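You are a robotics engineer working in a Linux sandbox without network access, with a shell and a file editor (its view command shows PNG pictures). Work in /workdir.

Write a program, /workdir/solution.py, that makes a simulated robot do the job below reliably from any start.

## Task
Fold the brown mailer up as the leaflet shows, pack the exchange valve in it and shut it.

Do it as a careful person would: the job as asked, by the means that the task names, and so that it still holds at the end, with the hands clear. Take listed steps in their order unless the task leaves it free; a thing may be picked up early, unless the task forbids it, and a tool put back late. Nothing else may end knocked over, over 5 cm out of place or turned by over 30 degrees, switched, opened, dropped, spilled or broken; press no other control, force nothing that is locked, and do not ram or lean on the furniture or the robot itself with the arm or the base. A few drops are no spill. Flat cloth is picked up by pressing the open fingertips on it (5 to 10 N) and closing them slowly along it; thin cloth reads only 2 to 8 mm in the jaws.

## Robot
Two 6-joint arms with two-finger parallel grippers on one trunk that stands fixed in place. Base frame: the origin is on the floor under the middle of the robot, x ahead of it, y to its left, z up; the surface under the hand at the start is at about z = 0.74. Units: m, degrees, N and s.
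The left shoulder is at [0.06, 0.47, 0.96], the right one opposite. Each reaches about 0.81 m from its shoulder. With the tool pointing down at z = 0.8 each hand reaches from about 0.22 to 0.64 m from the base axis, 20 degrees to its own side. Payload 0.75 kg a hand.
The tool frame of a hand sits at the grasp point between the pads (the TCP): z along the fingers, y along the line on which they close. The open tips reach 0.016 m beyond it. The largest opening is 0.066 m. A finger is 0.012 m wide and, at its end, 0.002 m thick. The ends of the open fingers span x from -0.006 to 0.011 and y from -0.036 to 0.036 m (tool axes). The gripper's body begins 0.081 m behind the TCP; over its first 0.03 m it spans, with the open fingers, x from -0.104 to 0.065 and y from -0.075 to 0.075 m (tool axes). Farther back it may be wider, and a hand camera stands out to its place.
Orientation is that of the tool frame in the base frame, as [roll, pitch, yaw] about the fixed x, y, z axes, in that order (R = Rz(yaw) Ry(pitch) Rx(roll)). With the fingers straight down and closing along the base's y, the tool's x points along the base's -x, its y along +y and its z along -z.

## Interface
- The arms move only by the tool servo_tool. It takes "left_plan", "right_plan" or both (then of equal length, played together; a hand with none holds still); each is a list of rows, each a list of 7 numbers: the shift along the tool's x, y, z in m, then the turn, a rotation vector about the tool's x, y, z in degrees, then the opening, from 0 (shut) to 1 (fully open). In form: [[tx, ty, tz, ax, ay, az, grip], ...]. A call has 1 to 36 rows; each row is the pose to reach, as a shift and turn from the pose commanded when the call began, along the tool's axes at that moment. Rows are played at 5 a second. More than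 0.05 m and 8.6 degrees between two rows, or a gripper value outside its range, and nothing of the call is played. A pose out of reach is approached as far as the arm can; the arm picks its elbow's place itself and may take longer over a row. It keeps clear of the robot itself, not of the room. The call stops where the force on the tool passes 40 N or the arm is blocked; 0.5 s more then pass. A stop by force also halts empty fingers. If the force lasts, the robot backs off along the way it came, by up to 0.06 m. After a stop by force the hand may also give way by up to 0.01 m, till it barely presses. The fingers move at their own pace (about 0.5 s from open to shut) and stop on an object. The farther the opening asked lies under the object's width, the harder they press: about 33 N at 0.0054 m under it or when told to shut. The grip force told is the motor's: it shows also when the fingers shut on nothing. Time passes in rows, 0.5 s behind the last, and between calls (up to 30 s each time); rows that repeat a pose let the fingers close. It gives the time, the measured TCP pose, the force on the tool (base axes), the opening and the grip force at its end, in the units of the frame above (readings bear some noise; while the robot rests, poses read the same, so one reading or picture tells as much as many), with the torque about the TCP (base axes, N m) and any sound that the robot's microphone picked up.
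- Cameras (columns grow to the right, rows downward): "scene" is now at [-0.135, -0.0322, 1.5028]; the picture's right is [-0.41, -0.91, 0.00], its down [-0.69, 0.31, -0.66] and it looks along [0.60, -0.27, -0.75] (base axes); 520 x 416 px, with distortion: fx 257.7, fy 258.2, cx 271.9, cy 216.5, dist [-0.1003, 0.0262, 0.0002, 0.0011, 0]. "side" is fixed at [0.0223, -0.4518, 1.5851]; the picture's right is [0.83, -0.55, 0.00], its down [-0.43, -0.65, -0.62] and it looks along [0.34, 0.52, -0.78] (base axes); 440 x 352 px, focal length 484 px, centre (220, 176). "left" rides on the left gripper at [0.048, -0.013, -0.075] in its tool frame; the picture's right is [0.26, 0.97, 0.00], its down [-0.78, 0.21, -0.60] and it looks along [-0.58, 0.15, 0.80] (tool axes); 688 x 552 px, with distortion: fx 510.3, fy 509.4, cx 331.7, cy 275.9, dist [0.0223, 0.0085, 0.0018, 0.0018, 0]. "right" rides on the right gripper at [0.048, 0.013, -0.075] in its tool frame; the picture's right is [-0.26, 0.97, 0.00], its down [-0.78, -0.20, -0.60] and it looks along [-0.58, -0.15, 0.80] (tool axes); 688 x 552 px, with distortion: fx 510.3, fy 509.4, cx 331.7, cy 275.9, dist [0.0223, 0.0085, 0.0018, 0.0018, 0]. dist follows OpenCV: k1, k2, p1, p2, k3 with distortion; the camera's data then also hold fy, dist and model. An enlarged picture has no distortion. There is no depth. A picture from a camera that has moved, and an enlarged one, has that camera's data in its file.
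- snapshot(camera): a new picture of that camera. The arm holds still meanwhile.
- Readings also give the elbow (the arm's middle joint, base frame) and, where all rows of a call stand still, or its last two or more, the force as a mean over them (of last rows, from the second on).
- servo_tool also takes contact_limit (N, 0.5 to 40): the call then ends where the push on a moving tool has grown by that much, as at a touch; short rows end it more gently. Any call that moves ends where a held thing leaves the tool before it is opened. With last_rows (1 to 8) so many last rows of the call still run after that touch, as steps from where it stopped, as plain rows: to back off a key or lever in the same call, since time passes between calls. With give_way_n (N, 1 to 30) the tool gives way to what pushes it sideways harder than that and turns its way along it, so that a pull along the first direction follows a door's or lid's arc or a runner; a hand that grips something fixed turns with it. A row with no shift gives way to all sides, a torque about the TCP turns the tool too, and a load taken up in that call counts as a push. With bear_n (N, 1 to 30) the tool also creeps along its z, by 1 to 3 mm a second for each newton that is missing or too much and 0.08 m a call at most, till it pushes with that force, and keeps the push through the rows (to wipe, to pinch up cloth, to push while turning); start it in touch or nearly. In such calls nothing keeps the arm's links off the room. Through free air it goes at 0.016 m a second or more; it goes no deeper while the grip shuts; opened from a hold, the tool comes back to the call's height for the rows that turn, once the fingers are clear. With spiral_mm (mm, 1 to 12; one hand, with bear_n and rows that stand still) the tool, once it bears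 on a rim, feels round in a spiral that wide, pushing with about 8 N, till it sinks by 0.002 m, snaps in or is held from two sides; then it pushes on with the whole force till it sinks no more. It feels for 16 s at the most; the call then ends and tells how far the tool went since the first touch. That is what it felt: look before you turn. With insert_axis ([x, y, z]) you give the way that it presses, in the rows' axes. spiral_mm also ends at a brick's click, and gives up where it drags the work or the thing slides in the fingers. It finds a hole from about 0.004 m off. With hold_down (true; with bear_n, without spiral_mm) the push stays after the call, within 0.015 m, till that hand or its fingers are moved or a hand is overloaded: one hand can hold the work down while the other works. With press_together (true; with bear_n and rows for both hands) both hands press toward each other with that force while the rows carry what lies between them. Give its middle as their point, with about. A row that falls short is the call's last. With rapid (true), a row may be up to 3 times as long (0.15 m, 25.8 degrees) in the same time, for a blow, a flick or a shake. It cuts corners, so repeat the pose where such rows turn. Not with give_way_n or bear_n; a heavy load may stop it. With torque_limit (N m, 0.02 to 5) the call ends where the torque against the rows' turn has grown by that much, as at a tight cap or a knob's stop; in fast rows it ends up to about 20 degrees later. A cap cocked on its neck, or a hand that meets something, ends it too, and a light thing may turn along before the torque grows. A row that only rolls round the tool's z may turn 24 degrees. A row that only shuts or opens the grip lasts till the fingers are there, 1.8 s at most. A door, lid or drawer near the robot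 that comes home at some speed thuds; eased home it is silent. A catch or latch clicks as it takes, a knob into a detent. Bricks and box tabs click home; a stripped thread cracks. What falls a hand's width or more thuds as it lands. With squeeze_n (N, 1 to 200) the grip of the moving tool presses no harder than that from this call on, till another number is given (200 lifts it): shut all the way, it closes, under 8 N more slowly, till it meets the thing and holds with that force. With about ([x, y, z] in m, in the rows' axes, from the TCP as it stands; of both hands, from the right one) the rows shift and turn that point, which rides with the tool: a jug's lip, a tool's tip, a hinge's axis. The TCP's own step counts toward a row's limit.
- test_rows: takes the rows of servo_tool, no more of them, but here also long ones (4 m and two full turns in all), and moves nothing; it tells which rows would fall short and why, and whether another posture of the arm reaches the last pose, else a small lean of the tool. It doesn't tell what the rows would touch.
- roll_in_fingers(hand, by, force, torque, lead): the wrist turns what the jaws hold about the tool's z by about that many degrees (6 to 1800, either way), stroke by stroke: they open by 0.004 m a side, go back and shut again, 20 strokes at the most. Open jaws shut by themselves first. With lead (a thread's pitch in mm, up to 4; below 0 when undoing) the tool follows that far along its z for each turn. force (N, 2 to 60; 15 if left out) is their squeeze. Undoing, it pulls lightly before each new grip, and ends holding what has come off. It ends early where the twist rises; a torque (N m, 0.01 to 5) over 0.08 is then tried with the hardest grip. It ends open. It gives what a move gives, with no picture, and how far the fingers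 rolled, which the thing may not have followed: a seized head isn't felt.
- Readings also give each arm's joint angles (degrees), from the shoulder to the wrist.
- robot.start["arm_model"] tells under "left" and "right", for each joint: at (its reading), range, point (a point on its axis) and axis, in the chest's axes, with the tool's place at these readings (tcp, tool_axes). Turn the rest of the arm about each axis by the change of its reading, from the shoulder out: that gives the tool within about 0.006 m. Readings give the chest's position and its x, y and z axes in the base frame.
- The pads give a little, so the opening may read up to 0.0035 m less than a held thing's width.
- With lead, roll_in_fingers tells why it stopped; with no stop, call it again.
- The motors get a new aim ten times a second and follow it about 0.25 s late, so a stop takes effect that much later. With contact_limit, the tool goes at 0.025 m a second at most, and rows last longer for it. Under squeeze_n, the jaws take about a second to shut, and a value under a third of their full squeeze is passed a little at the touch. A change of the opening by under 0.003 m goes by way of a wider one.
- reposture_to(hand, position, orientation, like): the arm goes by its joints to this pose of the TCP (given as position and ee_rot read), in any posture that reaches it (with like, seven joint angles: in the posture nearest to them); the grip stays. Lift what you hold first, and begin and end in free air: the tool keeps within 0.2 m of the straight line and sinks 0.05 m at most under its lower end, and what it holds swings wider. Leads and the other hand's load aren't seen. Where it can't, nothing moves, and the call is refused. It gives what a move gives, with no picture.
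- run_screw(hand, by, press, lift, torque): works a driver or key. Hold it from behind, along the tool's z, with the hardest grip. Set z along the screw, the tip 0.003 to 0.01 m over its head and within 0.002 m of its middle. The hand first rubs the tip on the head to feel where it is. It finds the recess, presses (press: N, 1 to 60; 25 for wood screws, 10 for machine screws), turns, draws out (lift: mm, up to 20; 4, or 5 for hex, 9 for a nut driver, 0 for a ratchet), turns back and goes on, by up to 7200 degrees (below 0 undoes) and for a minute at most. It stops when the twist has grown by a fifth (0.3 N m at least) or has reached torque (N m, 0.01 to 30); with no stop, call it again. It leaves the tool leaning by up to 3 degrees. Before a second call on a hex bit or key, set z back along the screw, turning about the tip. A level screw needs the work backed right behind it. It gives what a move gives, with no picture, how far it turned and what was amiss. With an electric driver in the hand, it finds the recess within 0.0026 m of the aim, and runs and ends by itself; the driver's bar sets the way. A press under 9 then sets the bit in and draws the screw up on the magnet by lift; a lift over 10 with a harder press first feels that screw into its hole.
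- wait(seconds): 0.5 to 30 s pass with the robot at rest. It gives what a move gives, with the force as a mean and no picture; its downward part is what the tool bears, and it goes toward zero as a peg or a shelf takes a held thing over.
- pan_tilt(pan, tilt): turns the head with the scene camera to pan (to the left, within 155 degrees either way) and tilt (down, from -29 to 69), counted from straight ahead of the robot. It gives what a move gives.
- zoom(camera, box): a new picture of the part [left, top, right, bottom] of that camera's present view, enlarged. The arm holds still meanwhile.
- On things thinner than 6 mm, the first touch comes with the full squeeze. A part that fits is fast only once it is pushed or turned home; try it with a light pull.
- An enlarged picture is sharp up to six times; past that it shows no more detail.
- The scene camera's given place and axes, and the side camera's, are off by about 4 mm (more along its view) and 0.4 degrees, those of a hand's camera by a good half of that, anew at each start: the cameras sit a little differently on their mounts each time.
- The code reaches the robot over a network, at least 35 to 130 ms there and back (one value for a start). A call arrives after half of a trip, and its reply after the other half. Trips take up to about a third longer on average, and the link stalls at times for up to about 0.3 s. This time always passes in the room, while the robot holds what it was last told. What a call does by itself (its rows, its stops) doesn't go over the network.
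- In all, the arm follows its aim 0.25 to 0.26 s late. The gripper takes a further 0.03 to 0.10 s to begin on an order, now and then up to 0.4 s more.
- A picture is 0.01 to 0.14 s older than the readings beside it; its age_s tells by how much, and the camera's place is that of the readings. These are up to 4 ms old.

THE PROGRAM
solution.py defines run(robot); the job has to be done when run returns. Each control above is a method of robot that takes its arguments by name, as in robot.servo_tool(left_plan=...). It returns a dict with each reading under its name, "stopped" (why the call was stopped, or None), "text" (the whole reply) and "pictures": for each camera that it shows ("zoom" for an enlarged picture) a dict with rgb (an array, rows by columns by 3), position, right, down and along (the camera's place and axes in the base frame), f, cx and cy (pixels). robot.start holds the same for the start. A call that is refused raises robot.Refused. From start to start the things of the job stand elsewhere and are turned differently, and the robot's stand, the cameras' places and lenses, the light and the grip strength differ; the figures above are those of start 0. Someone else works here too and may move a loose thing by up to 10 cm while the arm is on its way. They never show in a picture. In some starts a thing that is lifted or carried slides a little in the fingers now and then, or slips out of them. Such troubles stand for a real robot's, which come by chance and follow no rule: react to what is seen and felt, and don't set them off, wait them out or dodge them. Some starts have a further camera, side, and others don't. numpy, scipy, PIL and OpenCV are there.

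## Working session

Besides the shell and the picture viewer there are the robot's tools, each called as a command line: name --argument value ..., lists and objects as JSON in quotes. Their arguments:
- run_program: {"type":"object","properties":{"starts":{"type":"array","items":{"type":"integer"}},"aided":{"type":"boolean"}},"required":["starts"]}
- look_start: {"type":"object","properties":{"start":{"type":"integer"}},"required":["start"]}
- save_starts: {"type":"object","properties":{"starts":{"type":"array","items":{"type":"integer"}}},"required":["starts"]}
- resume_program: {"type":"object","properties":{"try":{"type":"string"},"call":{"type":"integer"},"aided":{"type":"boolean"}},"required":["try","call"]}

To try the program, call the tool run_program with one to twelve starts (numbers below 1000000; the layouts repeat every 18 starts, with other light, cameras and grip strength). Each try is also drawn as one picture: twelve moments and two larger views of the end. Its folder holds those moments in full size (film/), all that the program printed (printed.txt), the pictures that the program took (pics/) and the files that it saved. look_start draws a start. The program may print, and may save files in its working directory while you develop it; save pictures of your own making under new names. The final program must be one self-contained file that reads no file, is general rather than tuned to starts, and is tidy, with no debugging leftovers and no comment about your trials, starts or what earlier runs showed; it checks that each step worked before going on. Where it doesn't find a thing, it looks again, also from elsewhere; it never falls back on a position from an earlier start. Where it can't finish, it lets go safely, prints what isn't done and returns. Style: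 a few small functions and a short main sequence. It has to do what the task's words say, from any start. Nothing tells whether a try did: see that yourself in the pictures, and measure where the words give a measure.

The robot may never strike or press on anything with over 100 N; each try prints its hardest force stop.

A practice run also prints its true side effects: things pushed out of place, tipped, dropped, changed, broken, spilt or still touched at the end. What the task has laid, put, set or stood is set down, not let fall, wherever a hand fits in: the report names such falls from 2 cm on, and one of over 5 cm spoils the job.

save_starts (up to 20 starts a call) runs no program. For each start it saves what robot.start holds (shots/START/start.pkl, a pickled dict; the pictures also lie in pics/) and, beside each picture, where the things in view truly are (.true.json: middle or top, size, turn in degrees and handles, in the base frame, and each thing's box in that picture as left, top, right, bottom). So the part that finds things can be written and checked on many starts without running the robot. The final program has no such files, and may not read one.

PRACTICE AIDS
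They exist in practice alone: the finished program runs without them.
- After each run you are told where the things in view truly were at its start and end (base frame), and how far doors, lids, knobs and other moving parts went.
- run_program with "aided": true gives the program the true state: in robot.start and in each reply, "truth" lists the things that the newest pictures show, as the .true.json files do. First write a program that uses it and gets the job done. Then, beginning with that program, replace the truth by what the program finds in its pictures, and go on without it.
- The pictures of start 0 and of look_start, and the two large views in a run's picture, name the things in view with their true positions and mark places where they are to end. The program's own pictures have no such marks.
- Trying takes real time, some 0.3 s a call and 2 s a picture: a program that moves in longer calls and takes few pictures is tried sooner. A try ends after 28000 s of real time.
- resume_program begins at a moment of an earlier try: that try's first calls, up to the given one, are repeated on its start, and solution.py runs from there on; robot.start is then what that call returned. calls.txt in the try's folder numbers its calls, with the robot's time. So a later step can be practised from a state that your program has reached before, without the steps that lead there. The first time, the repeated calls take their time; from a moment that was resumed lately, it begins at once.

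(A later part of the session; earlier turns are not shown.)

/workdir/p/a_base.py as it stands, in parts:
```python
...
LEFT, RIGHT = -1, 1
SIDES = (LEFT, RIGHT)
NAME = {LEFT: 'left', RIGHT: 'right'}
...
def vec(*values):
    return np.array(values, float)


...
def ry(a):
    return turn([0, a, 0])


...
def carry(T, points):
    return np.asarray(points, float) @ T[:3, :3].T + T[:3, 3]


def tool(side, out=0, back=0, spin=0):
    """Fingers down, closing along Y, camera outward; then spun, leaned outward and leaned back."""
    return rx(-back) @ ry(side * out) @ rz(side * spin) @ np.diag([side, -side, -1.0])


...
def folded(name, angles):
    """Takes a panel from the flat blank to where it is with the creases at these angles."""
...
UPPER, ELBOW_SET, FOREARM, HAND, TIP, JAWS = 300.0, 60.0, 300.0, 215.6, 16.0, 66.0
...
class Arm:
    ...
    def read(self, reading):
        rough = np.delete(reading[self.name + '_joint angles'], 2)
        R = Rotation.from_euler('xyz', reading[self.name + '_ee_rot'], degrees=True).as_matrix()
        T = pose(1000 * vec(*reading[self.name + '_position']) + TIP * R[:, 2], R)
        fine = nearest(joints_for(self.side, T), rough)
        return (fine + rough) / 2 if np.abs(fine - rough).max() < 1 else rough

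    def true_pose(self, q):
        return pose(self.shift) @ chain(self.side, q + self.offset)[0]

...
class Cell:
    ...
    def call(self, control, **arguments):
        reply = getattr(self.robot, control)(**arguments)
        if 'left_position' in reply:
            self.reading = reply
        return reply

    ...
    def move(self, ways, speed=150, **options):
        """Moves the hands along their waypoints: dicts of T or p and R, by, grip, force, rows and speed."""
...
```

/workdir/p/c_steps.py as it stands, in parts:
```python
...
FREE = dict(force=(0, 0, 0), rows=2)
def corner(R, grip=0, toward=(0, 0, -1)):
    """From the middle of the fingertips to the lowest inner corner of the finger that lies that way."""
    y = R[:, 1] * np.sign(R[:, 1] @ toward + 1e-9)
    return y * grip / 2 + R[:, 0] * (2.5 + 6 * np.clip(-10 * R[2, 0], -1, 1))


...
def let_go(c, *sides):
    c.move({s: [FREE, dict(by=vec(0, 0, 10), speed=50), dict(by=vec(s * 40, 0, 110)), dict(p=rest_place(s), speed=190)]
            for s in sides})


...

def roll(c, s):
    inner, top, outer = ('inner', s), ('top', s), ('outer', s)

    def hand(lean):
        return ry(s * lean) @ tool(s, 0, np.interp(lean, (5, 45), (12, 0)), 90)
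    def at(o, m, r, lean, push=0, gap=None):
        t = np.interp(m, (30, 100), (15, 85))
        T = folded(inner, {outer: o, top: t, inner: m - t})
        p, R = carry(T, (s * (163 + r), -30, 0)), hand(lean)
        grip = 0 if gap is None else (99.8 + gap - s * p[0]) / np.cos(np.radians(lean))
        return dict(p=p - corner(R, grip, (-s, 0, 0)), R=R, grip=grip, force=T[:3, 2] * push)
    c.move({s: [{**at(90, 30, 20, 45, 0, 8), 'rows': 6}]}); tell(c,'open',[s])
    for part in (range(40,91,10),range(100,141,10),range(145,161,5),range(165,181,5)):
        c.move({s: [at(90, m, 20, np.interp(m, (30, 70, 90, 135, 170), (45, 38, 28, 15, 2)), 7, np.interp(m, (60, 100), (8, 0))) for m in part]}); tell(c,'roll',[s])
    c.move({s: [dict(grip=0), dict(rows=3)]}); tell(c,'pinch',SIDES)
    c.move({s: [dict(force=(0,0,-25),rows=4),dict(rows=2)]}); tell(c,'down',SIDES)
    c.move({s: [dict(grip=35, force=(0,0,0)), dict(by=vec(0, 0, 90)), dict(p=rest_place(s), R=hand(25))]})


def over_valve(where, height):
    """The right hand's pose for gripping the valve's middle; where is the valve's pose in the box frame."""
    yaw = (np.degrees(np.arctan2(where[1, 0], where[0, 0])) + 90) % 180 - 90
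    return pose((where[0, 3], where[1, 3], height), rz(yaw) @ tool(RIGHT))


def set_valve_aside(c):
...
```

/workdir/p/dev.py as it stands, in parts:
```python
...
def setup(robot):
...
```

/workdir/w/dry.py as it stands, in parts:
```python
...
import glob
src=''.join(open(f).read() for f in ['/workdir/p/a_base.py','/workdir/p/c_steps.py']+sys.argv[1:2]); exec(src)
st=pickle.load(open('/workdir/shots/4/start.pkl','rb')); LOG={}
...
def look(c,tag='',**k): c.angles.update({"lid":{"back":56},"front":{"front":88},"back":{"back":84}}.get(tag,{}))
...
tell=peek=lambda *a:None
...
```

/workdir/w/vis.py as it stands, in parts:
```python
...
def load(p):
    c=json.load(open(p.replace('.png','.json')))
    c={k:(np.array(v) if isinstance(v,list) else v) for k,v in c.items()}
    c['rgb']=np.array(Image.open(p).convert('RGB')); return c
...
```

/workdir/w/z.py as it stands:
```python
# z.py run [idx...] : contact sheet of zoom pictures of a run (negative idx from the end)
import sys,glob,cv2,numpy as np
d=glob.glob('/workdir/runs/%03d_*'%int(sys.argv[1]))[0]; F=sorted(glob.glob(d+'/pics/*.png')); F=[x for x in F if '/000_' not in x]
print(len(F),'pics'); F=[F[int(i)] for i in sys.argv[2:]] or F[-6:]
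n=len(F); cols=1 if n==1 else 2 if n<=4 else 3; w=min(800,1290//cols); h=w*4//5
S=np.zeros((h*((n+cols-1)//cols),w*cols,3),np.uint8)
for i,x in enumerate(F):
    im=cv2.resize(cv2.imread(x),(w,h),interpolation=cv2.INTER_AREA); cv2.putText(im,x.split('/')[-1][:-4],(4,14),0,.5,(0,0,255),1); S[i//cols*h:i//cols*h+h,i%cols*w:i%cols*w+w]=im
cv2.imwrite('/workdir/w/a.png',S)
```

resume_program --try "044_start4" --call 120 --aided true

```text
start 4: the program ran to its end; ended at 360 s after 7 calls; force stops 0; side effects: mailer left side is still touched; mailer left inner is still touched; picture: runs/045_start4/film.png
truly, at the start (base frame, m): brown mailer middle [0.32, 0.021, 0.741], turned -83.0 degrees; exchange valve middle [0.491, -0.175, 0.763], turned 6.0 degrees; brown mailer inside top [0.324, 0.021, 0.743], turned -83.0 degrees; brown mailer right wall top middle [0.339, -0.138, 0.741], turned to 0.0 degrees (shut 90.0, open 0.0); brown mailer right inner wall middle [0.342, -0.17, 0.741], turned to 0.0 degrees (shut 90.0, open 0.0); brown mailer right outer wall middle [0.335, -0.106, 0.741], turned to -0.0 degrees (shut 90.0, open 0.0); brown mailer right front ear middle [0.248, -0.109, 0.741], turned to -0.0 degrees (shut 90.0, open 0.0); brown mailer left outer wall middle [0.306, 0.148, 0.741], turned to -0.0 degrees (shut 90.0, open 0.0); brown mailer left back ear middle [0.393, 0.151, 0.741], turned to 0.0 degrees (shut 90.0, open 0.0); brown mailer left wall top middle [0.302, 0.18, 0.741], turned to 0.0 degrees (shut 90.0, open 0.0); brown mailer right back ear middle [0.42, -0.09, 0.741], turned to 0.0 degrees (shut 90.0, open 0.0); brown mailer left inner wall middle [0.299, 0.211, 0.741], turned to 0.0 degrees (shut 90.0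, open 0.0); brown mailer left front ear middle [0.221, 0.131, 0.741], turned to -0.0 degrees (shut 90.0, open 0.0); brown mailer back wall middle [0.408, 0.031, 0.741], turned to -0.0 degrees (shut 90.0, open 0.0); brown mailer front wall middle [0.233, 0.011, 0.741], turned to 0.0 degrees (shut 90.0, open 0.0); brown mailer left lid wing middle [0.483, 0.148, 0.741], turned to 0.0 degrees (shut 90.0, open 0.0)
truly, at the end (base frame, m): brown mailer middle [0.434, 0.014, 0.742], turned -96.0 degrees; exchange valve middle [0.578, -0.278, 0.763], turned -91.0 degrees; brown mailer inside top [0.438, 0.014, 0.743], turned -96.0 degrees; brown mailer left front ear middle [0.409, 0.113, 0.771], turned to 89.5 degrees (shut 90.0, open 0.0); brown mailer left outer wall middle [0.444, 0.112, 0.771], turned to 89.7 degrees (shut 90.0, open 0.0); brown mailer left inner wall middle [0.443, 0.103, 0.774], turned to 111.2 degrees (shut 90.0, open 0.0); brown mailer left wall top middle [0.444, 0.109, 0.801], turned to 61.8 degrees (shut 90.0, open 0.0); brown mailer right lid wing middle [0.482, -0.1, 0.858], turned to 4.7 degrees (shut 90.0, open 0.0); brown mailer front wall middle [0.373, 0.021, 0.77], turned to 85.7 degrees (shut 90.0, open 0.0); brown mailer back wall middle [0.493, 0.008, 0.771], turned to 88.5 degrees (shut 90.0, open 0.0); brown mailer left lid wing middle [0.505, 0.116, 0.858], turned to 2.3 degrees (shut 90.0, open 0.0); brown mailer right back ear middle [0.458, -0.089, 0.77], turned to 78.3 degrees (shut 90.0, open 0.0); brown mailer lid middle [0.495, 0.008, 0.857], turned to 0.8 degrees (shut 90.0, open 0.0); brown mailer right inner wall middle [0.414, -0.176, 0.742], turned to -0.0 degrees (shut 90.0, open 0.0); brown mailer right wall top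 middle [0.418, -0.145, 0.742], turned to 0.4 degrees (shut 90.0, open 0.0); brown mailer right outer wall middle [0.421, -0.113, 0.741], turned to -0.0 degrees (shut 90.0, open 0.0)
truly, parts that move: brown mailer right wall top turns from 90 (shut) to 0 (open) degrees: 0 at the start, 0 to 0.4 on the way, 0.4 at the end; brown mailer right inner wall turns from 90 (shut) to 0 (open) degrees: 0 at the start, 0 to 0 on the way, -0 at the end; brown mailer right outer wall turns from 90 (shut) to 0 (open) degrees: -0 at the start, -0 to 0.1 on the way, -0 at the end; brown mailer right front ear turns from 90 (shut) to 0 (open) degrees: -0 at the start, -0 to 92.5 on the way, 92 at the end; brown mailer left outer wall turns from 90 (shut) to 0 (open) degrees: -0 at the start, -0 to 90.4 on the way, 89.7 at the end; brown mailer left back ear turns from 90 (shut) to 0 (open) degrees: 0 at the start, 0 to 0 on the way, 0 at the end; brown mailer left wall top turns from 90 (shut) to 0 (open) degrees: 0 at the start, 0 to 70.8 on the way, 61.8 at the end; brown mailer right back ear turns from 90 (shut) to 0 (open) degrees: 0 at the start, 0 to 78.6 on the way, 78.3 at the end
121 resumed box [439.0, 11.0, -95.6] front=86 back=90 Lfe~90 Lbe~90 Lo=90 Lt=70 Li=110 Lw=2 Rfe=92 Rbe=79 Rw=5
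122 sq12 box [437.0, 7.0, -94.8] front=86 back=89 Lfe~90 Lbe~90 Lo=90 Lt=69 Li=111 Lw=2 Rfe=92 Rbe=78 Rw=5 |l err[1, 0, -4] F[0, 3, 6] w9.9
123 upright box [434.0, 9.0, -95.3] front=86 back=89 Lfe~90 Lbe~90 Lo=90 Lt=68 Li=112 Lw=2 Rfe=92 Rbe=78 Rw=5 |l err[0, -2, -4] F[5, 4, 6] w8.7
124 down box [433.0, 11.0, -95.6] front=86 back=89 Lfe~90 Lbe~90 Lo=90 Lt=70 Li=110 Lw=2 Rfe=92 Rbe=78 Rw=5 |l err[-2, -4, -11] F[4, 2, 19] w9.1
125 sq7 box [433.0, 11.0, -95.4] front=86 back=89 Lfe~90 Lbe~90 Lo=90 Lt=71 Li=109 Lw=2 Rfe=92 Rbe=78 Rw=5 |l err[-2, -4, -11] F[1, -1, 18] w8.9
126 free box [433.0, 11.0, -95.6] front=86 back=89 Lfe~90 Lbe~90 Lo=90 Lt=70 Li=110 Lw=2 Rfe=92 Rbe=78 Rw=5 |l err[-3, -4, -11] F[0, 1, -1] w8.8
127 open box [434.0, 14.0, -95.9] front=86 back=88 Lfe~90 Lbe~90 Lo=90 Lt=62 Li=111 Lw=2 Rfe=92 Rbe=78 Rw=5 |l err[-3, -3, -11] F[3, 2, 0] w15.9
```

```bash
cd /workdir; cat >> p/dev.py <<'E'
def close_up(c,side,point,size=60):
    pic=c.call('snapshot',camera=NAME[side])['pictures'][NAME[side]]
    a=c.arms[side]; T=a.true_pose(a.read(c.reading)); L=carry(np.linalg.inv(T),carry(c.box,point))-vec(48,13*side,-91)
    r,d,al=vec(-.26*side,.97,0),vec(-.78,-.2*side,-.6),vec(-.58,-.15*side,.8)
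    u,v=pic['cx']+pic['f']*(L@r)/(L@al),pic['cy']+pic['f']*(L@d)/(L@al); u=np.clip(u,size,688-size); v=np.clip(v,size,552-size)
    c.call('zoom',camera=NAME[side],box=[int(u-size),int(v-size*.8),int(u+size),int(v+size*.8)])
E
cat > p/e5.py <<'E'
def run(robot):
    c=setup(robot); s=LEFT
    c.move({RIGHT:[dict(p=(175,-20,135)),dict(p=(15,-20,90),R=tool(RIGHT,20),grip=66),dict(p=(15,-20,45))]})
    close_up(c,RIGHT,(-90,31,8),60)
E
./mk p/e5.py 45 126
```

```text
(no output)
```

resume_program --try "045_start4" --call 126 --aided true

```text
start 4: the program ran to its end; ended at 361 s after 4 calls; force stops 0; side effects: mailer is still touched; mailer left side is still touched; mailer left inner is still touched; mailer front is still touched; picture: runs/046_start4/film.png
truly, at the start (base frame, m): brown mailer middle [0.32, 0.021, 0.741], turned -83.0 degrees; exchange valve middle [0.491, -0.175, 0.763], turned 6.0 degrees; brown mailer inside top [0.324, 0.021, 0.743], turned -83.0 degrees; brown mailer right wall top middle [0.339, -0.138, 0.741], turned to 0.0 degrees (shut 90.0, open 0.0); brown mailer right inner wall middle [0.342, -0.17, 0.741], turned to 0.0 degrees (shut 90.0, open 0.0); brown mailer right outer wall middle [0.335, -0.106, 0.741], turned to -0.0 degrees (shut 90.0, open 0.0); brown mailer right front ear middle [0.248, -0.109, 0.741], turned to -0.0 degrees (shut 90.0, open 0.0); brown mailer left outer wall middle [0.306, 0.148, 0.741], turned to -0.0 degrees (shut 90.0, open 0.0); brown mailer left back ear middle [0.393, 0.151, 0.741], turned to 0.0 degrees (shut 90.0, open 0.0); brown mailer left wall top middle [0.302, 0.18, 0.741], turned to 0.0 degrees (shut 90.0, open 0.0); brown mailer right back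 ear middle [0.42, -0.09, 0.741], turned to 0.0 degrees (shut 90.0, open 0.0); brown mailer left inner wall middle [0.299, 0.211, 0.741], turned to 0.0 degrees (shut 90.0, open 0.0); brown mailer left front ear middle [0.221, 0.131, 0.741], turned to -0.0 degrees (shut 90.0, open 0.0); brown mailer back wall middle [0.408, 0.031, 0.741], turned to -0.0 degrees (shut 90.0, open 0.0); brown mailer front wall middle [0.233, 0.011, 0.741], turned to 0.0 degrees (shut 90.0, open 0.0); brown mailer left lid wing middle [0.483, 0.148, 0.741], turned to 0.0 degrees (shut 90.0, open 0.0)
truly, at the end (base frame, m): brown mailer middle [0.433, 0.011, 0.742], turned -96.0 degrees; exchange valve middle [0.578, -0.278, 0.763], turned -91.0 degrees; brown mailer inside top [0.437, 0.011, 0.743], turned -96.0 degrees; brown mailer left front ear middle [0.406, 0.11, 0.772], turned to 89.6 degrees (shut 90.0, open 0.0); brown mailer left outer wall middle [0.443, 0.109, 0.771], turned to 90.0 degrees (shut 90.0, open 0.0); brown mailer left inner wall middle [0.442, 0.103, 0.774], turned to 111.0 degrees (shut 90.0, open 0.0); brown mailer left wall top middle [0.442, 0.106, 0.801], turned to 69.0 degrees (shut 90.0, open 0.0); brown mailer front wall middle [0.371, 0.018, 0.77], turned to 83.8 degrees (shut 90.0, open 0.0); brown mailer left back ear middle [0.476, 0.102, 0.77], turned to 89.6 degrees (shut 90.0, open 0.0); brown mailer right front ear middle [0.387, -0.079, 0.772], turned to 92.1 degrees (shut 90.0, open 0.0); brown mailer back wall middle [0.492, 0.005, 0.771], turned to 88.9 degrees (shut 90.0, open 0.0); brown mailer lid middle [0.492, 0.005, 0.858], turned to 0.9 degrees (shut 90.0, open 0.0); brown mailer right outer wall middle [0.42, -0.116, 0.742], turned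 to 0.1 degrees (shut 90.0, open 0.0); brown mailer right lid wing middle [0.48, -0.103, 0.859], turned to 4.7 degrees (shut 90.0, open 0.0); brown mailer left lid wing middle [0.503, 0.113, 0.859], turned to 2.3 degrees (shut 90.0, open 0.0); brown mailer right wall top middle [0.416, -0.148, 0.742], turned to 0.4 degrees (shut 90.0, open 0.0)
truly, parts that move: brown mailer right wall top turns from 90 (shut) to 0 (open) degrees: 0 at the start, 0 to 0.4 on the way, 0.4 at the end; brown mailer right inner wall turns from 90 (shut) to 0 (open) degrees: 0 at the start, 0 to 0 on the way, -0 at the end; brown mailer right outer wall turns from 90 (shut) to 0 (open) degrees: -0 at the start, -0 to 0.1 on the way, 0.1 at the end; brown mailer right front ear turns from 90 (shut) to 0 (open) degrees: -0 at the start, -0 to 92.1 on the way, 92.1 at the end; brown mailer left outer wall turns from 90 (shut) to 0 (open) degrees: -0 at the start, -0 to 90.4 on the way, 90 at the end; brown mailer left back ear turns from 90 (shut) to 0 (open) degrees: 0 at the start, 0 to 89.6 on the way, 89.6 at the end; brown mailer left wall top turns from 90 (shut) to 0 (open) degrees: 0 at the start, 0 to 70.8 on the way, 69 at the end; brown mailer right back ear turns from 90 (shut) to 0 (open) degrees: 0 at the start, 0 to 78.6 on the way, 78.4 at the end
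127 resumed box [433.0, 11.0, -95.6] front=86 back=89 Lfe=90 Lbe~90 Lo=90 Lt=70 Li=110 Lw=2 Rfe~92 Rbe=78 Rw=5
```

```bash
cd /workdir; python w/z.py 46 -2 -1
```

```text
3 pics
```

View /workdir/w/a.png

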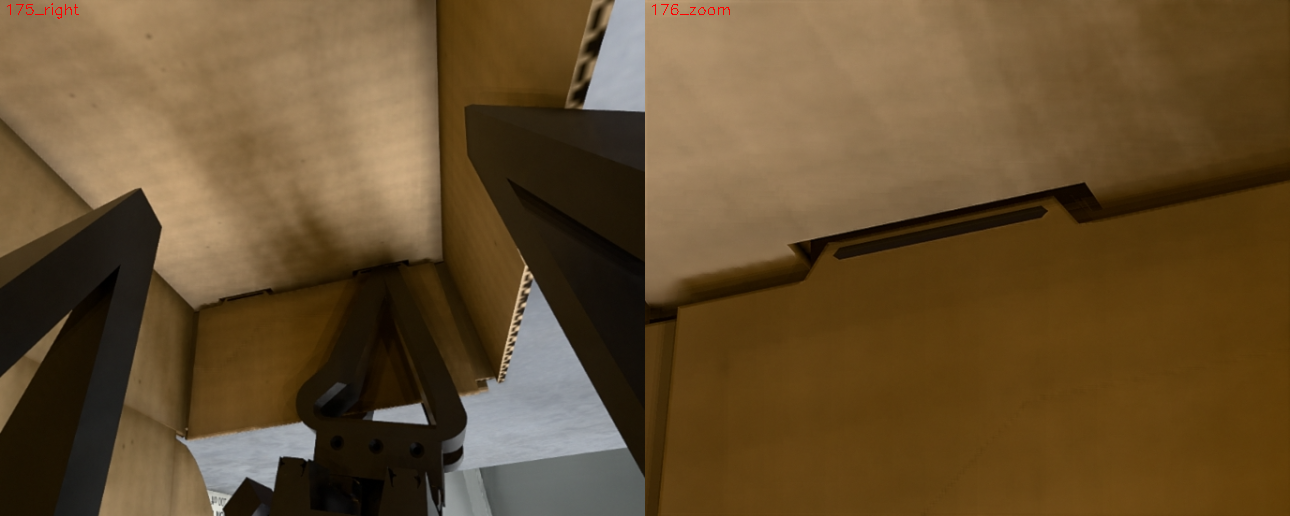

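```bash
cd /workdir; python - <<'E'
s=open('p/c_steps.py').read()
old=s[s.index("def roll(c, s):"):s.index("def over_valve")]
new='''def roll(c, s):
    def hand(lean):
        return ry(s * lean) @ tool(s, 0, np.interp(lean, (5, 45), (12, 0)), 90)

    def at(outer, top, inner, r, lean=50, push=0, gap=None, drag=0):
        T = folded(('inner', s), {('outer', s): outer, ('top', s): top, ('inner', s): inner})
        p, R = carry(T, (s * (163 + r), -30, 0)), hand(lean)
        grip = 0 if gap is None else min(JAWS, (gap + max(0, 99.8 - s * p[0])) / np.cos(np.radians(lean)))
        return dict(p=p - corner(R, grip, (-s, 0, 0)), R=R, grip=grip, force=T[:3, :3] @ (s * drag, 0, push))

    c.move({s: [{**at(90, 8, 10, 12), 'speed': 60}] + [at(90, t, 14, 12, push=9) for t in range(16, 89, 8)]}); tell(c,'arc',[s])
    c.move({s: [dict(force=(-s * 4, 0, -22), rows=3), dict(rows=2)]}); tell(c,'bar',[s])
    c.call('wait', seconds=6); tell(c,'bar',[s])
    c.move({s: [dict(force=(0, 0, 0), rows=3), dict(by=vec(0, 0, 15), speed=60), dict(p=(s * 165, -30, 85), speed=80)]}); tell(c,'off',[s])
    way = [{**at(40, 45, 8, 35, 45, gap=32), 'rows': 4}]
    way += [at(o, t, 10, 35, 42, 1.5, gap) for o, t, gap in ((55, 48, 30), (70, 52, 25), (82, 58, 16), (90, 66, 7))]
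    c.move({s: way}); tell(c,'up',[s])
    c.move({s: [at(90, np.interp(m, (76, 100, 160, 178), (66, 82, 82, 68)), m - np.interp(m, (76, 100, 160, 178), (66, 82, 82, 68)), 35,
                   np.interp(m, (76, 135, 170), (38, 15, 3)), 3, np.interp(m, (76, 110), (7, 0)), 3) for m in range(85, 176, 9)]
            + [dict(grip=0, by=vec(s * 2, 0, -2), rows=4), dict(rows=4)]}); tell(c,'pinch',SIDES)
    c.call('wait', seconds=5); tell(c,'pinch',[s])
    c.move({s: [dict(grip=22, force=(0,0,0), rows=5), dict(rows=3)]}); tell(c,'open',[s])


'''
s=s.replace(old,new)
open('p/c_steps.py','w').write(s)
E
cat > p/e5.py <<'E'
def run(robot):
    c=setup(robot)
    roll(c,LEFT)
E
python w/dry.py p/e5.py 39 105;./mk p/e5.py 39 105
```

```text
roll -1 F q1max 49 q3 -164..-100 q4 -68..-40 q5 -34..32 q2max 105 step 7 slab 132 table 59 hands 26 rail-rail at [-91, -38, 29]  
```

resume_program --try "039_start4" --call 105 --aided true

```text
start 4: the program ran to its end; ended at 351 s after 9 calls; force stops 0; side effects: mailer is still touched; picture: runs/047_start4/film.png
truly, at the start (base frame, m): brown mailer middle [0.32, 0.021, 0.741], turned -83.0 degrees; exchange valve middle [0.491, -0.175, 0.763], turned 6.0 degrees; brown mailer inside top [0.324, 0.021, 0.743], turned -83.0 degrees; brown mailer right wall top middle [0.339, -0.138, 0.741], turned to 0.0 degrees (shut 90.0, open 0.0); brown mailer right inner wall middle [0.342, -0.17, 0.741], turned to 0.0 degrees (shut 90.0, open 0.0); brown mailer right outer wall middle [0.335, -0.106, 0.741], turned to -0.0 degrees (shut 90.0, open 0.0); brown mailer right front ear middle [0.248, -0.109, 0.741], turned to -0.0 degrees (shut 90.0, open 0.0); brown mailer left outer wall middle [0.306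, 0.148, 0.741], turned to -0.0 degrees (shut 90.0, open 0.0); brown mailer left back ear middle [0.393, 0.151, 0.741], turned to 0.0 degrees (shut 90.0, open 0.0); brown mailer left wall top middle [0.302, 0.18, 0.741], turned to 0.0 degrees (shut 90.0, open 0.0); brown mailer right back ear middle [0.42, -0.09, 0.741], turned to 0.0 degrees (shut 90.0, open 0.0); brown mailer left inner wall middle [0.299, 0.211, 0.741], turned to 0.0 degrees (shut 90.0, open 0.0); brown mailer left front ear middle [0.221, 0.131, 0.741], turned to -0.0 degrees (shut 90.0, open 0.0); brown mailer back wall middle [0.408, 0.031, 0.741], turned to -0.0 degrees (shut 90.0, open 0.0); brown mailer front wall middle [0.233, 0.011, 0.741], turned to 0.0 degrees (shut 90.0, open 0.0); brown mailer left lid wing middle [0.483, 0.148, 0.741], turned to 0.0 degrees (shut 90.0, open 0.0)
truly, at the end (base frame, m): brown mailer middle [0.435, 0.009, 0.741], turned -96.0 degrees; exchange valve middle [0.578, -0.278, 0.763], turned -91.0 degrees; brown mailer inside top [0.439, 0.009, 0.743], turned -96.0 degrees; brown mailer left front ear middle [0.411, 0.108, 0.771], turned to 89.5 degrees (shut 90.0, open 0.0); brown mailer left inner wall middle [0.445, 0.1, 0.773], turned to 109.1 degrees (shut 90.0, open 0.0); brown mailer left outer wall middle [0.446, 0.107, 0.771], turned to 89.8 degrees (shut 90.0, open 0.0); brown mailer left wall top middle [0.446, 0.104, 0.801], turned to 69.4 degrees (shut 90.0, open 0.0); brown mailer front wall middle [0.374, 0.016, 0.77], turned to 85.1 degrees (shut 90.0, open 0.0); brown mailer right front ear middle [0.39, -0.08, 0.771], turned to 92.4 degrees (shut 90.0, open 0.0); brown mailer left back ear middle [0.482, 0.1, 0.772], turned to 89.5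 degrees (shut 90.0, open 0.0); brown mailer right back ear middle [0.461, -0.094, 0.772], turned to 78.6 degrees (shut 90.0, open 0.0); brown mailer back wall middle [0.498, 0.002, 0.77], turned to 82.9 degrees (shut 90.0, open 0.0); brown mailer right outer wall middle [0.421, -0.118, 0.742], turned to 0.1 degrees (shut 90.0, open 0.0); brown mailer left lid wing middle [0.518, 0.109, 0.857], turned to 2.3 degrees (shut 90.0, open 0.0); brown mailer right wall top middle [0.418, -0.15, 0.742], turned to 0.4 degrees (shut 90.0, open 0.0); brown mailer lid middle [0.507, 0.001, 0.856], turned to 1.1 degrees (shut 90.0, open 0.0)
truly, parts that move: brown mailer right wall top turns from 90 (shut) to 0 (open) degrees: 0 at the start, 0 to 0.5 on the way, 0.4 at the end; brown mailer right inner wall turns from 90 (shut) to 0 (open) degrees: 0 at the start, 0 to 0 on the way, 0 at the end; brown mailer right outer wall turns from 90 (shut) to 0 (open) degrees: -0 at the start, -0 to 0.1 on the way, 0.1 at the end; brown mailer right front ear turns from 90 (shut) to 0 (open) degrees: -0 at the start, -0 to 92.5 on the way, 92.4 at the end; brown mailer left outer wall turns from 90 (shut) to 0 (open) degrees: -0 at the start, -0 to 90.9 on the way, 89.8 at the end; brown mailer left back ear turns from 90 (shut) to 0 (open) degrees: 0 at the start, 0 to 96.3 on the way, 89.5 at the end; brown mailer left wall top turns from 90 (shut) to 0 (open) degrees: 0 at the start, 0 to 88.8 on the way, 69.4 at the end; brown mailer right back ear turns from 90 (shut) to 0 (open) degrees: 0 at the start, 0 to 78.7 on the way, 78.6 at the end
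106 resumed box [435.0, 8.0, -96.4] front=86 back=80 Lfe=90 Lbe=90 Lo=90 Lt=12 Li=20 Lw=2 Rfe=92 Rbe=79
107 arc box [435.0, 8.0, -96.4] front=86 back=82 Lfe=90 Lbe=95 Lo=90 Lt=75 Li=34 Lw=2 Rfe=92 Rbe=79 |l err[1, 1, 1] F[-1, -4, 13] w0.0
108 bar box [435.0, 8.0, -96.4] front=86 back=83 Lfe=97 Lbe=96 Lo=91 Lt=80 Li=29 Lw=2 Rfe=92 Rbe=79 |l err[1, 1, 0] F[-4, -3, 24] w0.0
109 bar box [435.0, 9.0, -96.4] front=86 back=84 Lfe=98 Lbe=96 Lo=91 Lt=89 Li=21 Lw=2 Rfe=92 Rbe=79 |l err[1, 1, -1] F[-4, -2, 23] w0.0
110 off box [435.0, 9.0, -96.4] front=86 back=83 Lfe=85 Lbe=82 Lo=52 Lt=50 Li=14 Lw=2 Rfe=92 Rbe=79 |l err[0, 1, 1] F[1, 4, -2] w0.0
111 up box [435.0, 9.0, -96.4] front=85 back=81 Lfe=88 Lbe=87 Lo=78 Lt=74 Li=20 Lw=2 Rfe=92 Rbe=79 |l err[0, -2, -1] F[-1, -3, 1] w64.2
112 pinch box [435.0, 9.0, -96.3] front=85 back=83 Lfe=89 Lbe=89 Lo=89 Lt=76 Li=95 Lw=2 Rfe=92 Rbe=79 |l err[2, 2, 3] F[1, -2, 7] w13.5 |r err[1, 3, -1] F[6, -3, 25] w0.0
113 pinch box [435.0, 9.0, -96.3] front=85 back=83 Lfe=90 Lbe=90 Lo=90 Lt=70 Li=109 Lw=2 Rfe=92 Rbe=79 |l err[0, 2, 3] F[1, -2, 7] w9.4
114 open box [435.0, 9.0, -96.3] front=85 back=83 Lfe=90 Lbe=90 Lo=90 Lt=69 Li=109 Lw=2 Rfe=92 Rbe=79 |l err[-3, 0, -2] F[0, -1, 0] w22.3
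```

```bash
cd /workdir; cat > p/e5.py <<'E'
def run(robot):
    c=setup(robot); s=LEFT
    R=ry(s*55)@tool(s,0,0,90)
    c.move({s:[dict(grip=35,rows=2),dict(by=vec(0,0,60)),dict(p=(s*85,-10,75),R=R,grip=0)]}); tell(c,'above',[s])
    c.move({s:[dict(p=(s*85,-10,62),speed=30)]}); tell(c,'touch',[s])
    for F in (10,18,25,32):
        c.move({s:[dict(force=(0,0,-F),rows=3),dict(rows=8)]}); tell(c,'press%d'%F,[s])
    c.call('wait',seconds=6); tell(c,'wait',[s])
    let_go(c,s); look(c,'side')
E
python w/dry.py p/e5.py 47 114;./mk p/e5.py 47 114
```

```text
move -1 F q1max 49 q3 -164..-97 q4 -75..-47 q5 -34..33 q2max 95 step 9 slab 154 table 52 hands 28 rail-rail at [-95, -38, 27]  
let_go -1 F q1max 41 q3 -117..-97 q4 -74..-48 q5 -34..-19 q2max 100 step 4 slab 154 table 52 hands 100   
```

resume_program --try "047_start4" --call 114 --aided true

```text
start 4: the program ran to its end; ended at 377 s after 10 calls; force stops 0; side effects: mailer is still touched; picture: runs/048_start4/film.png
truly, at the start (base frame, m): brown mailer middle [0.32, 0.021, 0.741], turned -83.0 degrees; exchange valve middle [0.491, -0.175, 0.763], turned 6.0 degrees; brown mailer inside top [0.324, 0.021, 0.743], turned -83.0 degrees; brown mailer right wall top middle [0.339, -0.138, 0.741], turned to 0.0 degrees (shut 90.0, open 0.0); brown mailer right inner wall middle [0.342, -0.17, 0.741], turned to 0.0 degrees (shut 90.0, open 0.0); brown mailer right outer wall middle [0.335, -0.106, 0.741], turned to -0.0 degrees (shut 90.0, open 0.0); brown mailer right front ear middle [0.248, -0.109, 0.741], turned to -0.0 degrees (shut 90.0, open 0.0); brown mailer left outer wall middle [0.306, 0.148, 0.741], turned to -0.0 degrees (shut 90.0, open 0.0); brown mailer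 left back ear middle [0.393, 0.151, 0.741], turned to 0.0 degrees (shut 90.0, open 0.0); brown mailer left wall top middle [0.302, 0.18, 0.741], turned to 0.0 degrees (shut 90.0, open 0.0); brown mailer right back ear middle [0.42, -0.09, 0.741], turned to 0.0 degrees (shut 90.0, open 0.0); brown mailer left inner wall middle [0.299, 0.211, 0.741], turned to 0.0 degrees (shut 90.0, open 0.0); brown mailer left front ear middle [0.221, 0.131, 0.741], turned to -0.0 degrees (shut 90.0, open 0.0); brown mailer back wall middle [0.408, 0.031, 0.741], turned to -0.0 degrees (shut 90.0, open 0.0); brown mailer front wall middle [0.233, 0.011, 0.741], turned to 0.0 degrees (shut 90.0, open 0.0); brown mailer left lid wing middle [0.483, 0.148, 0.741], turned to 0.0 degrees (shut 90.0, open 0.0)
truly, at the end (base frame, m): brown mailer middle [0.436, 0.009, 0.741], turned -96.0 degrees; exchange valve middle [0.578, -0.278, 0.763], turned -91.0 degrees; brown mailer inside top [0.44, 0.009, 0.743], turned -96.0 degrees; brown mailer front wall middle [0.375, 0.016, 0.77], turned to 85.1 degrees (shut 90.0, open 0.0); brown mailer right front ear middle [0.39, -0.08, 0.771], turned to 92.4 degrees (shut 90.0, open 0.0); brown mailer right back ear middle [0.461, -0.094, 0.772], turned to 78.6 degrees (shut 90.0, open 0.0); brown mailer back wall middle [0.498, 0.002, 0.77], turned to 83.0 degrees (shut 90.0, open 0.0); brown mailer right outer wall middle [0.421, -0.117, 0.742], turned to 0.1 degrees (shut 90.0, open 0.0); brown mailer left inner wall middle [0.446, 0.1, 0.773], turned to 108.7 degrees (shut 90.0, open 0.0); brown mailer left front ear middle [0.411, 0.108, 0.771], turned to 89.5 degrees (shut 90.0, open 0.0); brown mailer left outer wall middle [0.447, 0.107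, 0.771], turned to 89.8 degrees (shut 90.0, open 0.0); brown mailer right wall top middle [0.418, -0.149, 0.742], turned to 0.4 degrees (shut 90.0, open 0.0); brown mailer left wall top middle [0.447, 0.104, 0.801], turned to 69.5 degrees (shut 90.0, open 0.0); brown mailer left back ear middle [0.483, 0.1, 0.772], turned to 89.5 degrees (shut 90.0, open 0.0); brown mailer lid middle [0.507, 0.001, 0.856], turned to 1.1 degrees (shut 90.0, open 0.0); brown mailer right lid wing middle [0.495, -0.106, 0.857], turned to 0.1 degrees (shut 90.0, open 0.0)
truly, parts that move: brown mailer right wall top turns from 90 (shut) to 0 (open) degrees: 0 at the start, 0 to 0.5 on the way, 0.4 at the end; brown mailer right inner wall turns from 90 (shut) to 0 (open) degrees: 0 at the start, 0 to 0 on the way, 0 at the end; brown mailer right outer wall turns from 90 (shut) to 0 (open) degrees: -0 at the start, -0 to 0.1 on the way, 0.1 at the end; brown mailer right front ear turns from 90 (shut) to 0 (open) degrees: -0 at the start, -0 to 92.5 on the way, 92.4 at the end; brown mailer left outer wall turns from 90 (shut) to 0 (open) degrees: -0 at the start, -0 to 90.9 on the way, 89.8 at the end; brown mailer left back ear turns from 90 (shut) to 0 (open) degrees: 0 at the start, 0 to 96.3 on the way, 89.5 at the end; brown mailer left wall top turns from 90 (shut) to 0 (open) degrees: 0 at the start, 0 to 88.8 on the way, 69.5 at the end; brown mailer right back ear turns from 90 (shut) to 0 (open) degrees: 0 at the start, 0 to 78.7 on the way, 78.6 at the end
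115 resumed box [435.0, 9.0, -96.3] front=85 back=83 Lfe=90 Lbe=90 Lo=90 Lt=69 Li=109 Lw=2 Rfe=92 Rbe=79
116 above box [435.0, 9.0, -96.3] front=85 back=83 Lfe=90 Lbe=90 Lo=90 Lt=69 Li=109 Lw=2 Rfe=92 Rbe=79 |l err[-1, 1, -1] F[0, 1, 2] w0.0
117 touch box [435.0, 9.0, -96.3] front=85 back=83 Lfe=90 Lbe=90 Lo=90 Lt=69 Li=109 Lw=2 Rfe=92 Rbe=79 |l err[-1, 1, 0] F[0, -4, 3] w0.0
118 press10 box [435.0, 9.0, -96.4] front=85 back=83 Lfe=90 Lbe=90 Lo=90 Lt=70 Li=109 Lw=2 Rfe=92 Rbe=79 |l err[0, 1, 0] F[-3, -4, 13] w0.0
119 press18 box [436.0, 9.0, -96.4] front=85 back=83 Lfe=90 Lbe=90 Lo=90 Lt=70 Li=109 Lw=2 Rfe=92 Rbe=79 |l err[-1, 1, 0] F[-2, -3, 22] w0.0
120 press25 box [436.0, 9.0, -96.6] front=85 back=83 Lfe=90 Lbe=90 Lo=90 Lt=70 Li=109 Lw=2 Rfe=92 Rbe=79 |l err[-1, 1, 0] F[-3, -7, 29] w0.0
121 press32 box [436.0, 9.0, -96.6] front=85 back=83 Lfe=90 Lbe=90 Lo=90 Lt=70 Li=109 Lw=2 Rfe=92 Rbe=79 |l err[-1, 1, 0] F[-2, -4, 36] w0.0
122 wait box [436.0, 9.0, -96.6] front=85 back=83 Lfe=90 Lbe=90 Lo=90 Lt=70 Li=108 Lw=2 Rfe=92 Rbe=79 |l err[-1, 2, 0] F[-3, -5, 36] w0.0
124 side box [436.0, 9.0, -96.6] front=85 back=83 Lfe=90 Lbe=90 Lo=90 Lt=70 Li=109 Lw~2 Rfe=92 Rbe=79
```

```bash
cd /workdir; python - <<'E'
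import pickle
for run,ns in ((47,(112,113,114)),(40,(111,112))):
    S=pickle.load(open('runs/%03d_start4/states.pkl'%run,'rb'))
    for n in ns: print(run,n,{k:v for k,v in S[n,'r'].items() if not k.startswith(('left_','right_','chest','head'))},S[n,'r']['left_finger_force'])
a,r=pickle.loads(S[112]); print(r['truth']['brown mailer']); print(r['truth']['left inner wall']); print(r['truth'].keys())
E
cat > p/e5.py <<'E'
def run(robot):
    c=setup(robot); s=LEFT
    c.move({RIGHT:[FREE,dict(by=vec(0,0,70)),dict(p=(-30,-12,75),R=tool(RIGHT,20),grip=66),dict(p=(-30,-12,40))]})
    close_up(c,RIGHT,(-90,31,4),50)
    c.move({RIGHT:[dict(by=vec(0,0,50)),dict(p=(50,-12,90),R=tool(RIGHT,0)),dict(p=(60,-12,65))]})
    close_up(c,RIGHT,(92,31,3),60)
    c.move({RIGHT:[dict(by=vec(0,0,30)),dict(p=(200,0,90)),dict(p=(210,0,20))]})
    close_up(c,RIGHT,(220,31,3),80)
E
./mk p/e5.py 48 124
```

```text
47 112 {'stopped': None, 'time_s': 343.6, "left joints allow a turn about the tool's z of": [200.0, -140.0]} 29.1
47 113 {'stopped': None, 'time_s': 349.2} 25.9
47 114 {'stopped': None, 'time_s': 351.4, "left joints allow a turn about the tool's z of": [200.0, -140.0]} 0.0
40 111 {'stopped': None, 'time_s': 330.2, "left joints allow a turn about the tool's z of": [200.0, -140.0]} 10.7
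40 112 {'stopped': None, 'time_s': 331.7, "left joints allow a turn about the tool's z of": [200.0, -140.0]} 28.6
{'name': 'brown mailer', 'centre': [0.435, 0.009, 0.741], 'size': [0.196, 0.118, 0.003], 'yaw': -96.0, 'tilt': 0, 'foot_top_z': [0.74, 0.743]}
{'name': 'brown mailer left inner wall', 'centre': [0.445, 0.1, 0.774], 'handles': [[0.445, 0.1, 0.753]], 'moves': 'turns', 'axis': [0.99, -0.11, 0.0], 'pivot': [0.445, 0.1, 0.803], 'now': 116.3, 'shut_open': [90.0, 0.0]}
dict_keys(['brown mailer', 'exchange valve', 'inside', 'left inner wall', 'left wall top', 'left outer wall', 'left back ear', 'left front ear', 'left lid wing', 'right wall top', 'right inner wall', 'right outer wall', 'right front ear', 'back wall', 'right back ear', 'lid', 'right lid wing', 'tuck flap', 'front wall', 'leaflet'])
```

resume_program --try "048_start4" --call 124 --aided true

```text
start 4: the program crashed; ended at 382 s after 5 calls; force stops 0; side effects: none; picture: runs/049_start4/film.png
truly, at the start (base frame, m): brown mailer middle [0.32, 0.021, 0.741], turned -83.0 degrees; exchange valve middle [0.491, -0.175, 0.763], turned 6.0 degrees; brown mailer inside top [0.324, 0.021, 0.743], turned -83.0 degrees; brown mailer right wall top middle [0.339, -0.138, 0.741], turned to 0.0 degrees (shut 90.0, open 0.0); brown mailer right inner wall middle [0.342, -0.17, 0.741], turned to 0.0 degrees (shut 90.0, open 0.0); brown mailer right outer wall middle [0.335, -0.106, 0.741], turned to -0.0 degrees (shut 90.0, open 0.0); brown mailer right front ear middle [0.248, -0.109, 0.741], turned to -0.0 degrees (shut 90.0, open 0.0); brown mailer left outer wall middle [0.306, 0.148, 0.741], turned to -0.0 degrees (shut 90.0, open 0.0); brown mailer left back ear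 middle [0.393, 0.151, 0.741], turned to 0.0 degrees (shut 90.0, open 0.0); brown mailer left wall top middle [0.302, 0.18, 0.741], turned to 0.0 degrees (shut 90.0, open 0.0); brown mailer right back ear middle [0.42, -0.09, 0.741], turned to 0.0 degrees (shut 90.0, open 0.0); brown mailer left inner wall middle [0.299, 0.211, 0.741], turned to 0.0 degrees (shut 90.0, open 0.0); brown mailer left front ear middle [0.221, 0.131, 0.741], turned to -0.0 degrees (shut 90.0, open 0.0); brown mailer back wall middle [0.408, 0.031, 0.741], turned to -0.0 degrees (shut 90.0, open 0.0); brown mailer front wall middle [0.233, 0.011, 0.741], turned to 0.0 degrees (shut 90.0, open 0.0); brown mailer left lid wing middle [0.483, 0.148, 0.741], turned to 0.0 degrees (shut 90.0, open 0.0)
truly, at the end (base frame, m): brown mailer middle [0.436, 0.01, 0.741], turned -96.0 degrees; exchange valve middle [0.578, -0.278, 0.763], turned -91.0 degrees; brown mailer inside top [0.44, 0.009, 0.743], turned -96.0 degrees; brown mailer front wall middle [0.375, 0.017, 0.77], turned to 85.1 degrees (shut 90.0, open 0.0); brown mailer back wall middle [0.498, 0.003, 0.77], turned to 82.9 degrees (shut 90.0, open 0.0); brown mailer left front ear middle [0.412, 0.11, 0.771], turned to 85.1 degrees (shut 90.0, open 0.0); brown mailer left inner wall middle [0.448, 0.114, 0.801], turned to 64.9 degrees (shut 90.0, open 0.0); brown mailer left back ear middle [0.484, 0.104, 0.772], turned to 81.5 degrees (shut 90.0, open 0.0); brown mailer left outer wall middle [0.449, 0.125, 0.765], turned to 52.1 degrees (shut 90.0, open 0.0); brown mailer lid middle [0.508, 0.001, 0.856], turned to 1.1 degrees (shut 90.0, open 0.0); brown mailer left wall top middle [0.451, 0.142, 0.791], turned to 48.5 degrees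 (shut 90.0, open 0.0); brown mailer right front ear middle [0.39, -0.08, 0.771], turned to 92.4 degrees (shut 90.0, open 0.0); brown mailer right back ear middle [0.461, -0.094, 0.772], turned to 78.6 degrees (shut 90.0, open 0.0); brown mailer left lid wing middle [0.519, 0.109, 0.857], turned to 2.3 degrees (shut 90.0, open 0.0); brown mailer right outer wall middle [0.422, -0.117, 0.742], turned to 0.1 degrees (shut 90.0, open 0.0); brown mailer right lid wing middle [0.495, -0.106, 0.857], turned to 0.1 degrees (shut 90.0, open 0.0)
truly, parts that move: brown mailer right wall top turns from 90 (shut) to 0 (open) degrees: 0 at the start, 0 to 0.4 on the way, 0.4 at the end; brown mailer right inner wall turns from 90 (shut) to 0 (open) degrees: 0 at the start, 0 to 0 on the way, -0 at the end; brown mailer right outer wall turns from 90 (shut) to 0 (open) degrees: -0 at the start, -0 to 0.1 on the way, 0.1 at the end; brown mailer right front ear turns from 90 (shut) to 0 (open) degrees: -0 at the start, -0 to 92.4 on the way, 92.4 at the end; brown mailer left outer wall turns from 90 (shut) to 0 (open) degrees: -0 at the start, -0 to 89.8 on the way, 52.1 at the end; brown mailer left back ear turns from 90 (shut) to 0 (open) degrees: 0 at the start, 0 to 81.5 on the way, 81.5 at the end; brown mailer left wall top turns from 90 (shut) to 0 (open) degrees: 0 at the start, 0 to 69.8 on the way, 48.5 at the end; brown mailer right back ear turns from 90 (shut) to 0 (open) degrees: 0 at the start, 0 to 78.6 on the way, 78.6 at the end
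125 resumed box [436.0, 9.0, -96.6] front=85 back=83 Lfe~90 Lbe~90 Lo=90 Lt=70 Li=109 Lw=2 Rfe=92 Rbe=79
Traceback (most recent call last):
  File "solution.py", line 642, in run
    c.move({RIGHT:[dict(by=vec(0,0,50)),dict(p=(50,-12,90),R=tool(RIGHT,0)),dict(p=(60,-12,65))]})
    ~~~~~~^^^^^^^^^^^^^^^^^^^^^^^^^^^^^^^^^^^^^^^^^^^^^^^^^^^^^^^^^^^^^^^^^^^^^^^^^^^^^^^^^^^^^^^^
  File "solution.py", line 290, in move
    stopped = self.call('servo_tool', **plans, **options)['stopped']
              ~~~~~~~~~^^^^^^^^^^^^^^^^^^^^^^^^^^^^^^^^^^
  File "solution.py", line 315, in call_
    r=_call(self,control,**a); self.n=getattr(self,'n',0)+1
  File "solution.py", line 227, in call
    reply = getattr(self.robot, control)(**arguments)
Refused: row 1 steps farther than a row can; nothing moved
```

```bash
cd /workdir; python w/z.py 49 -5 -4 -3 -1
```

```text
4 picsTraceback (most recent call last):
  File "/workdir/w/z.py", line 4, in <module>
    print(len(F),'pics'); F=[F[int(i)] for i in sys.argv[2:]] or F[-6:]
                             ~^^^^^^^^
IndexError: list index out of range
```

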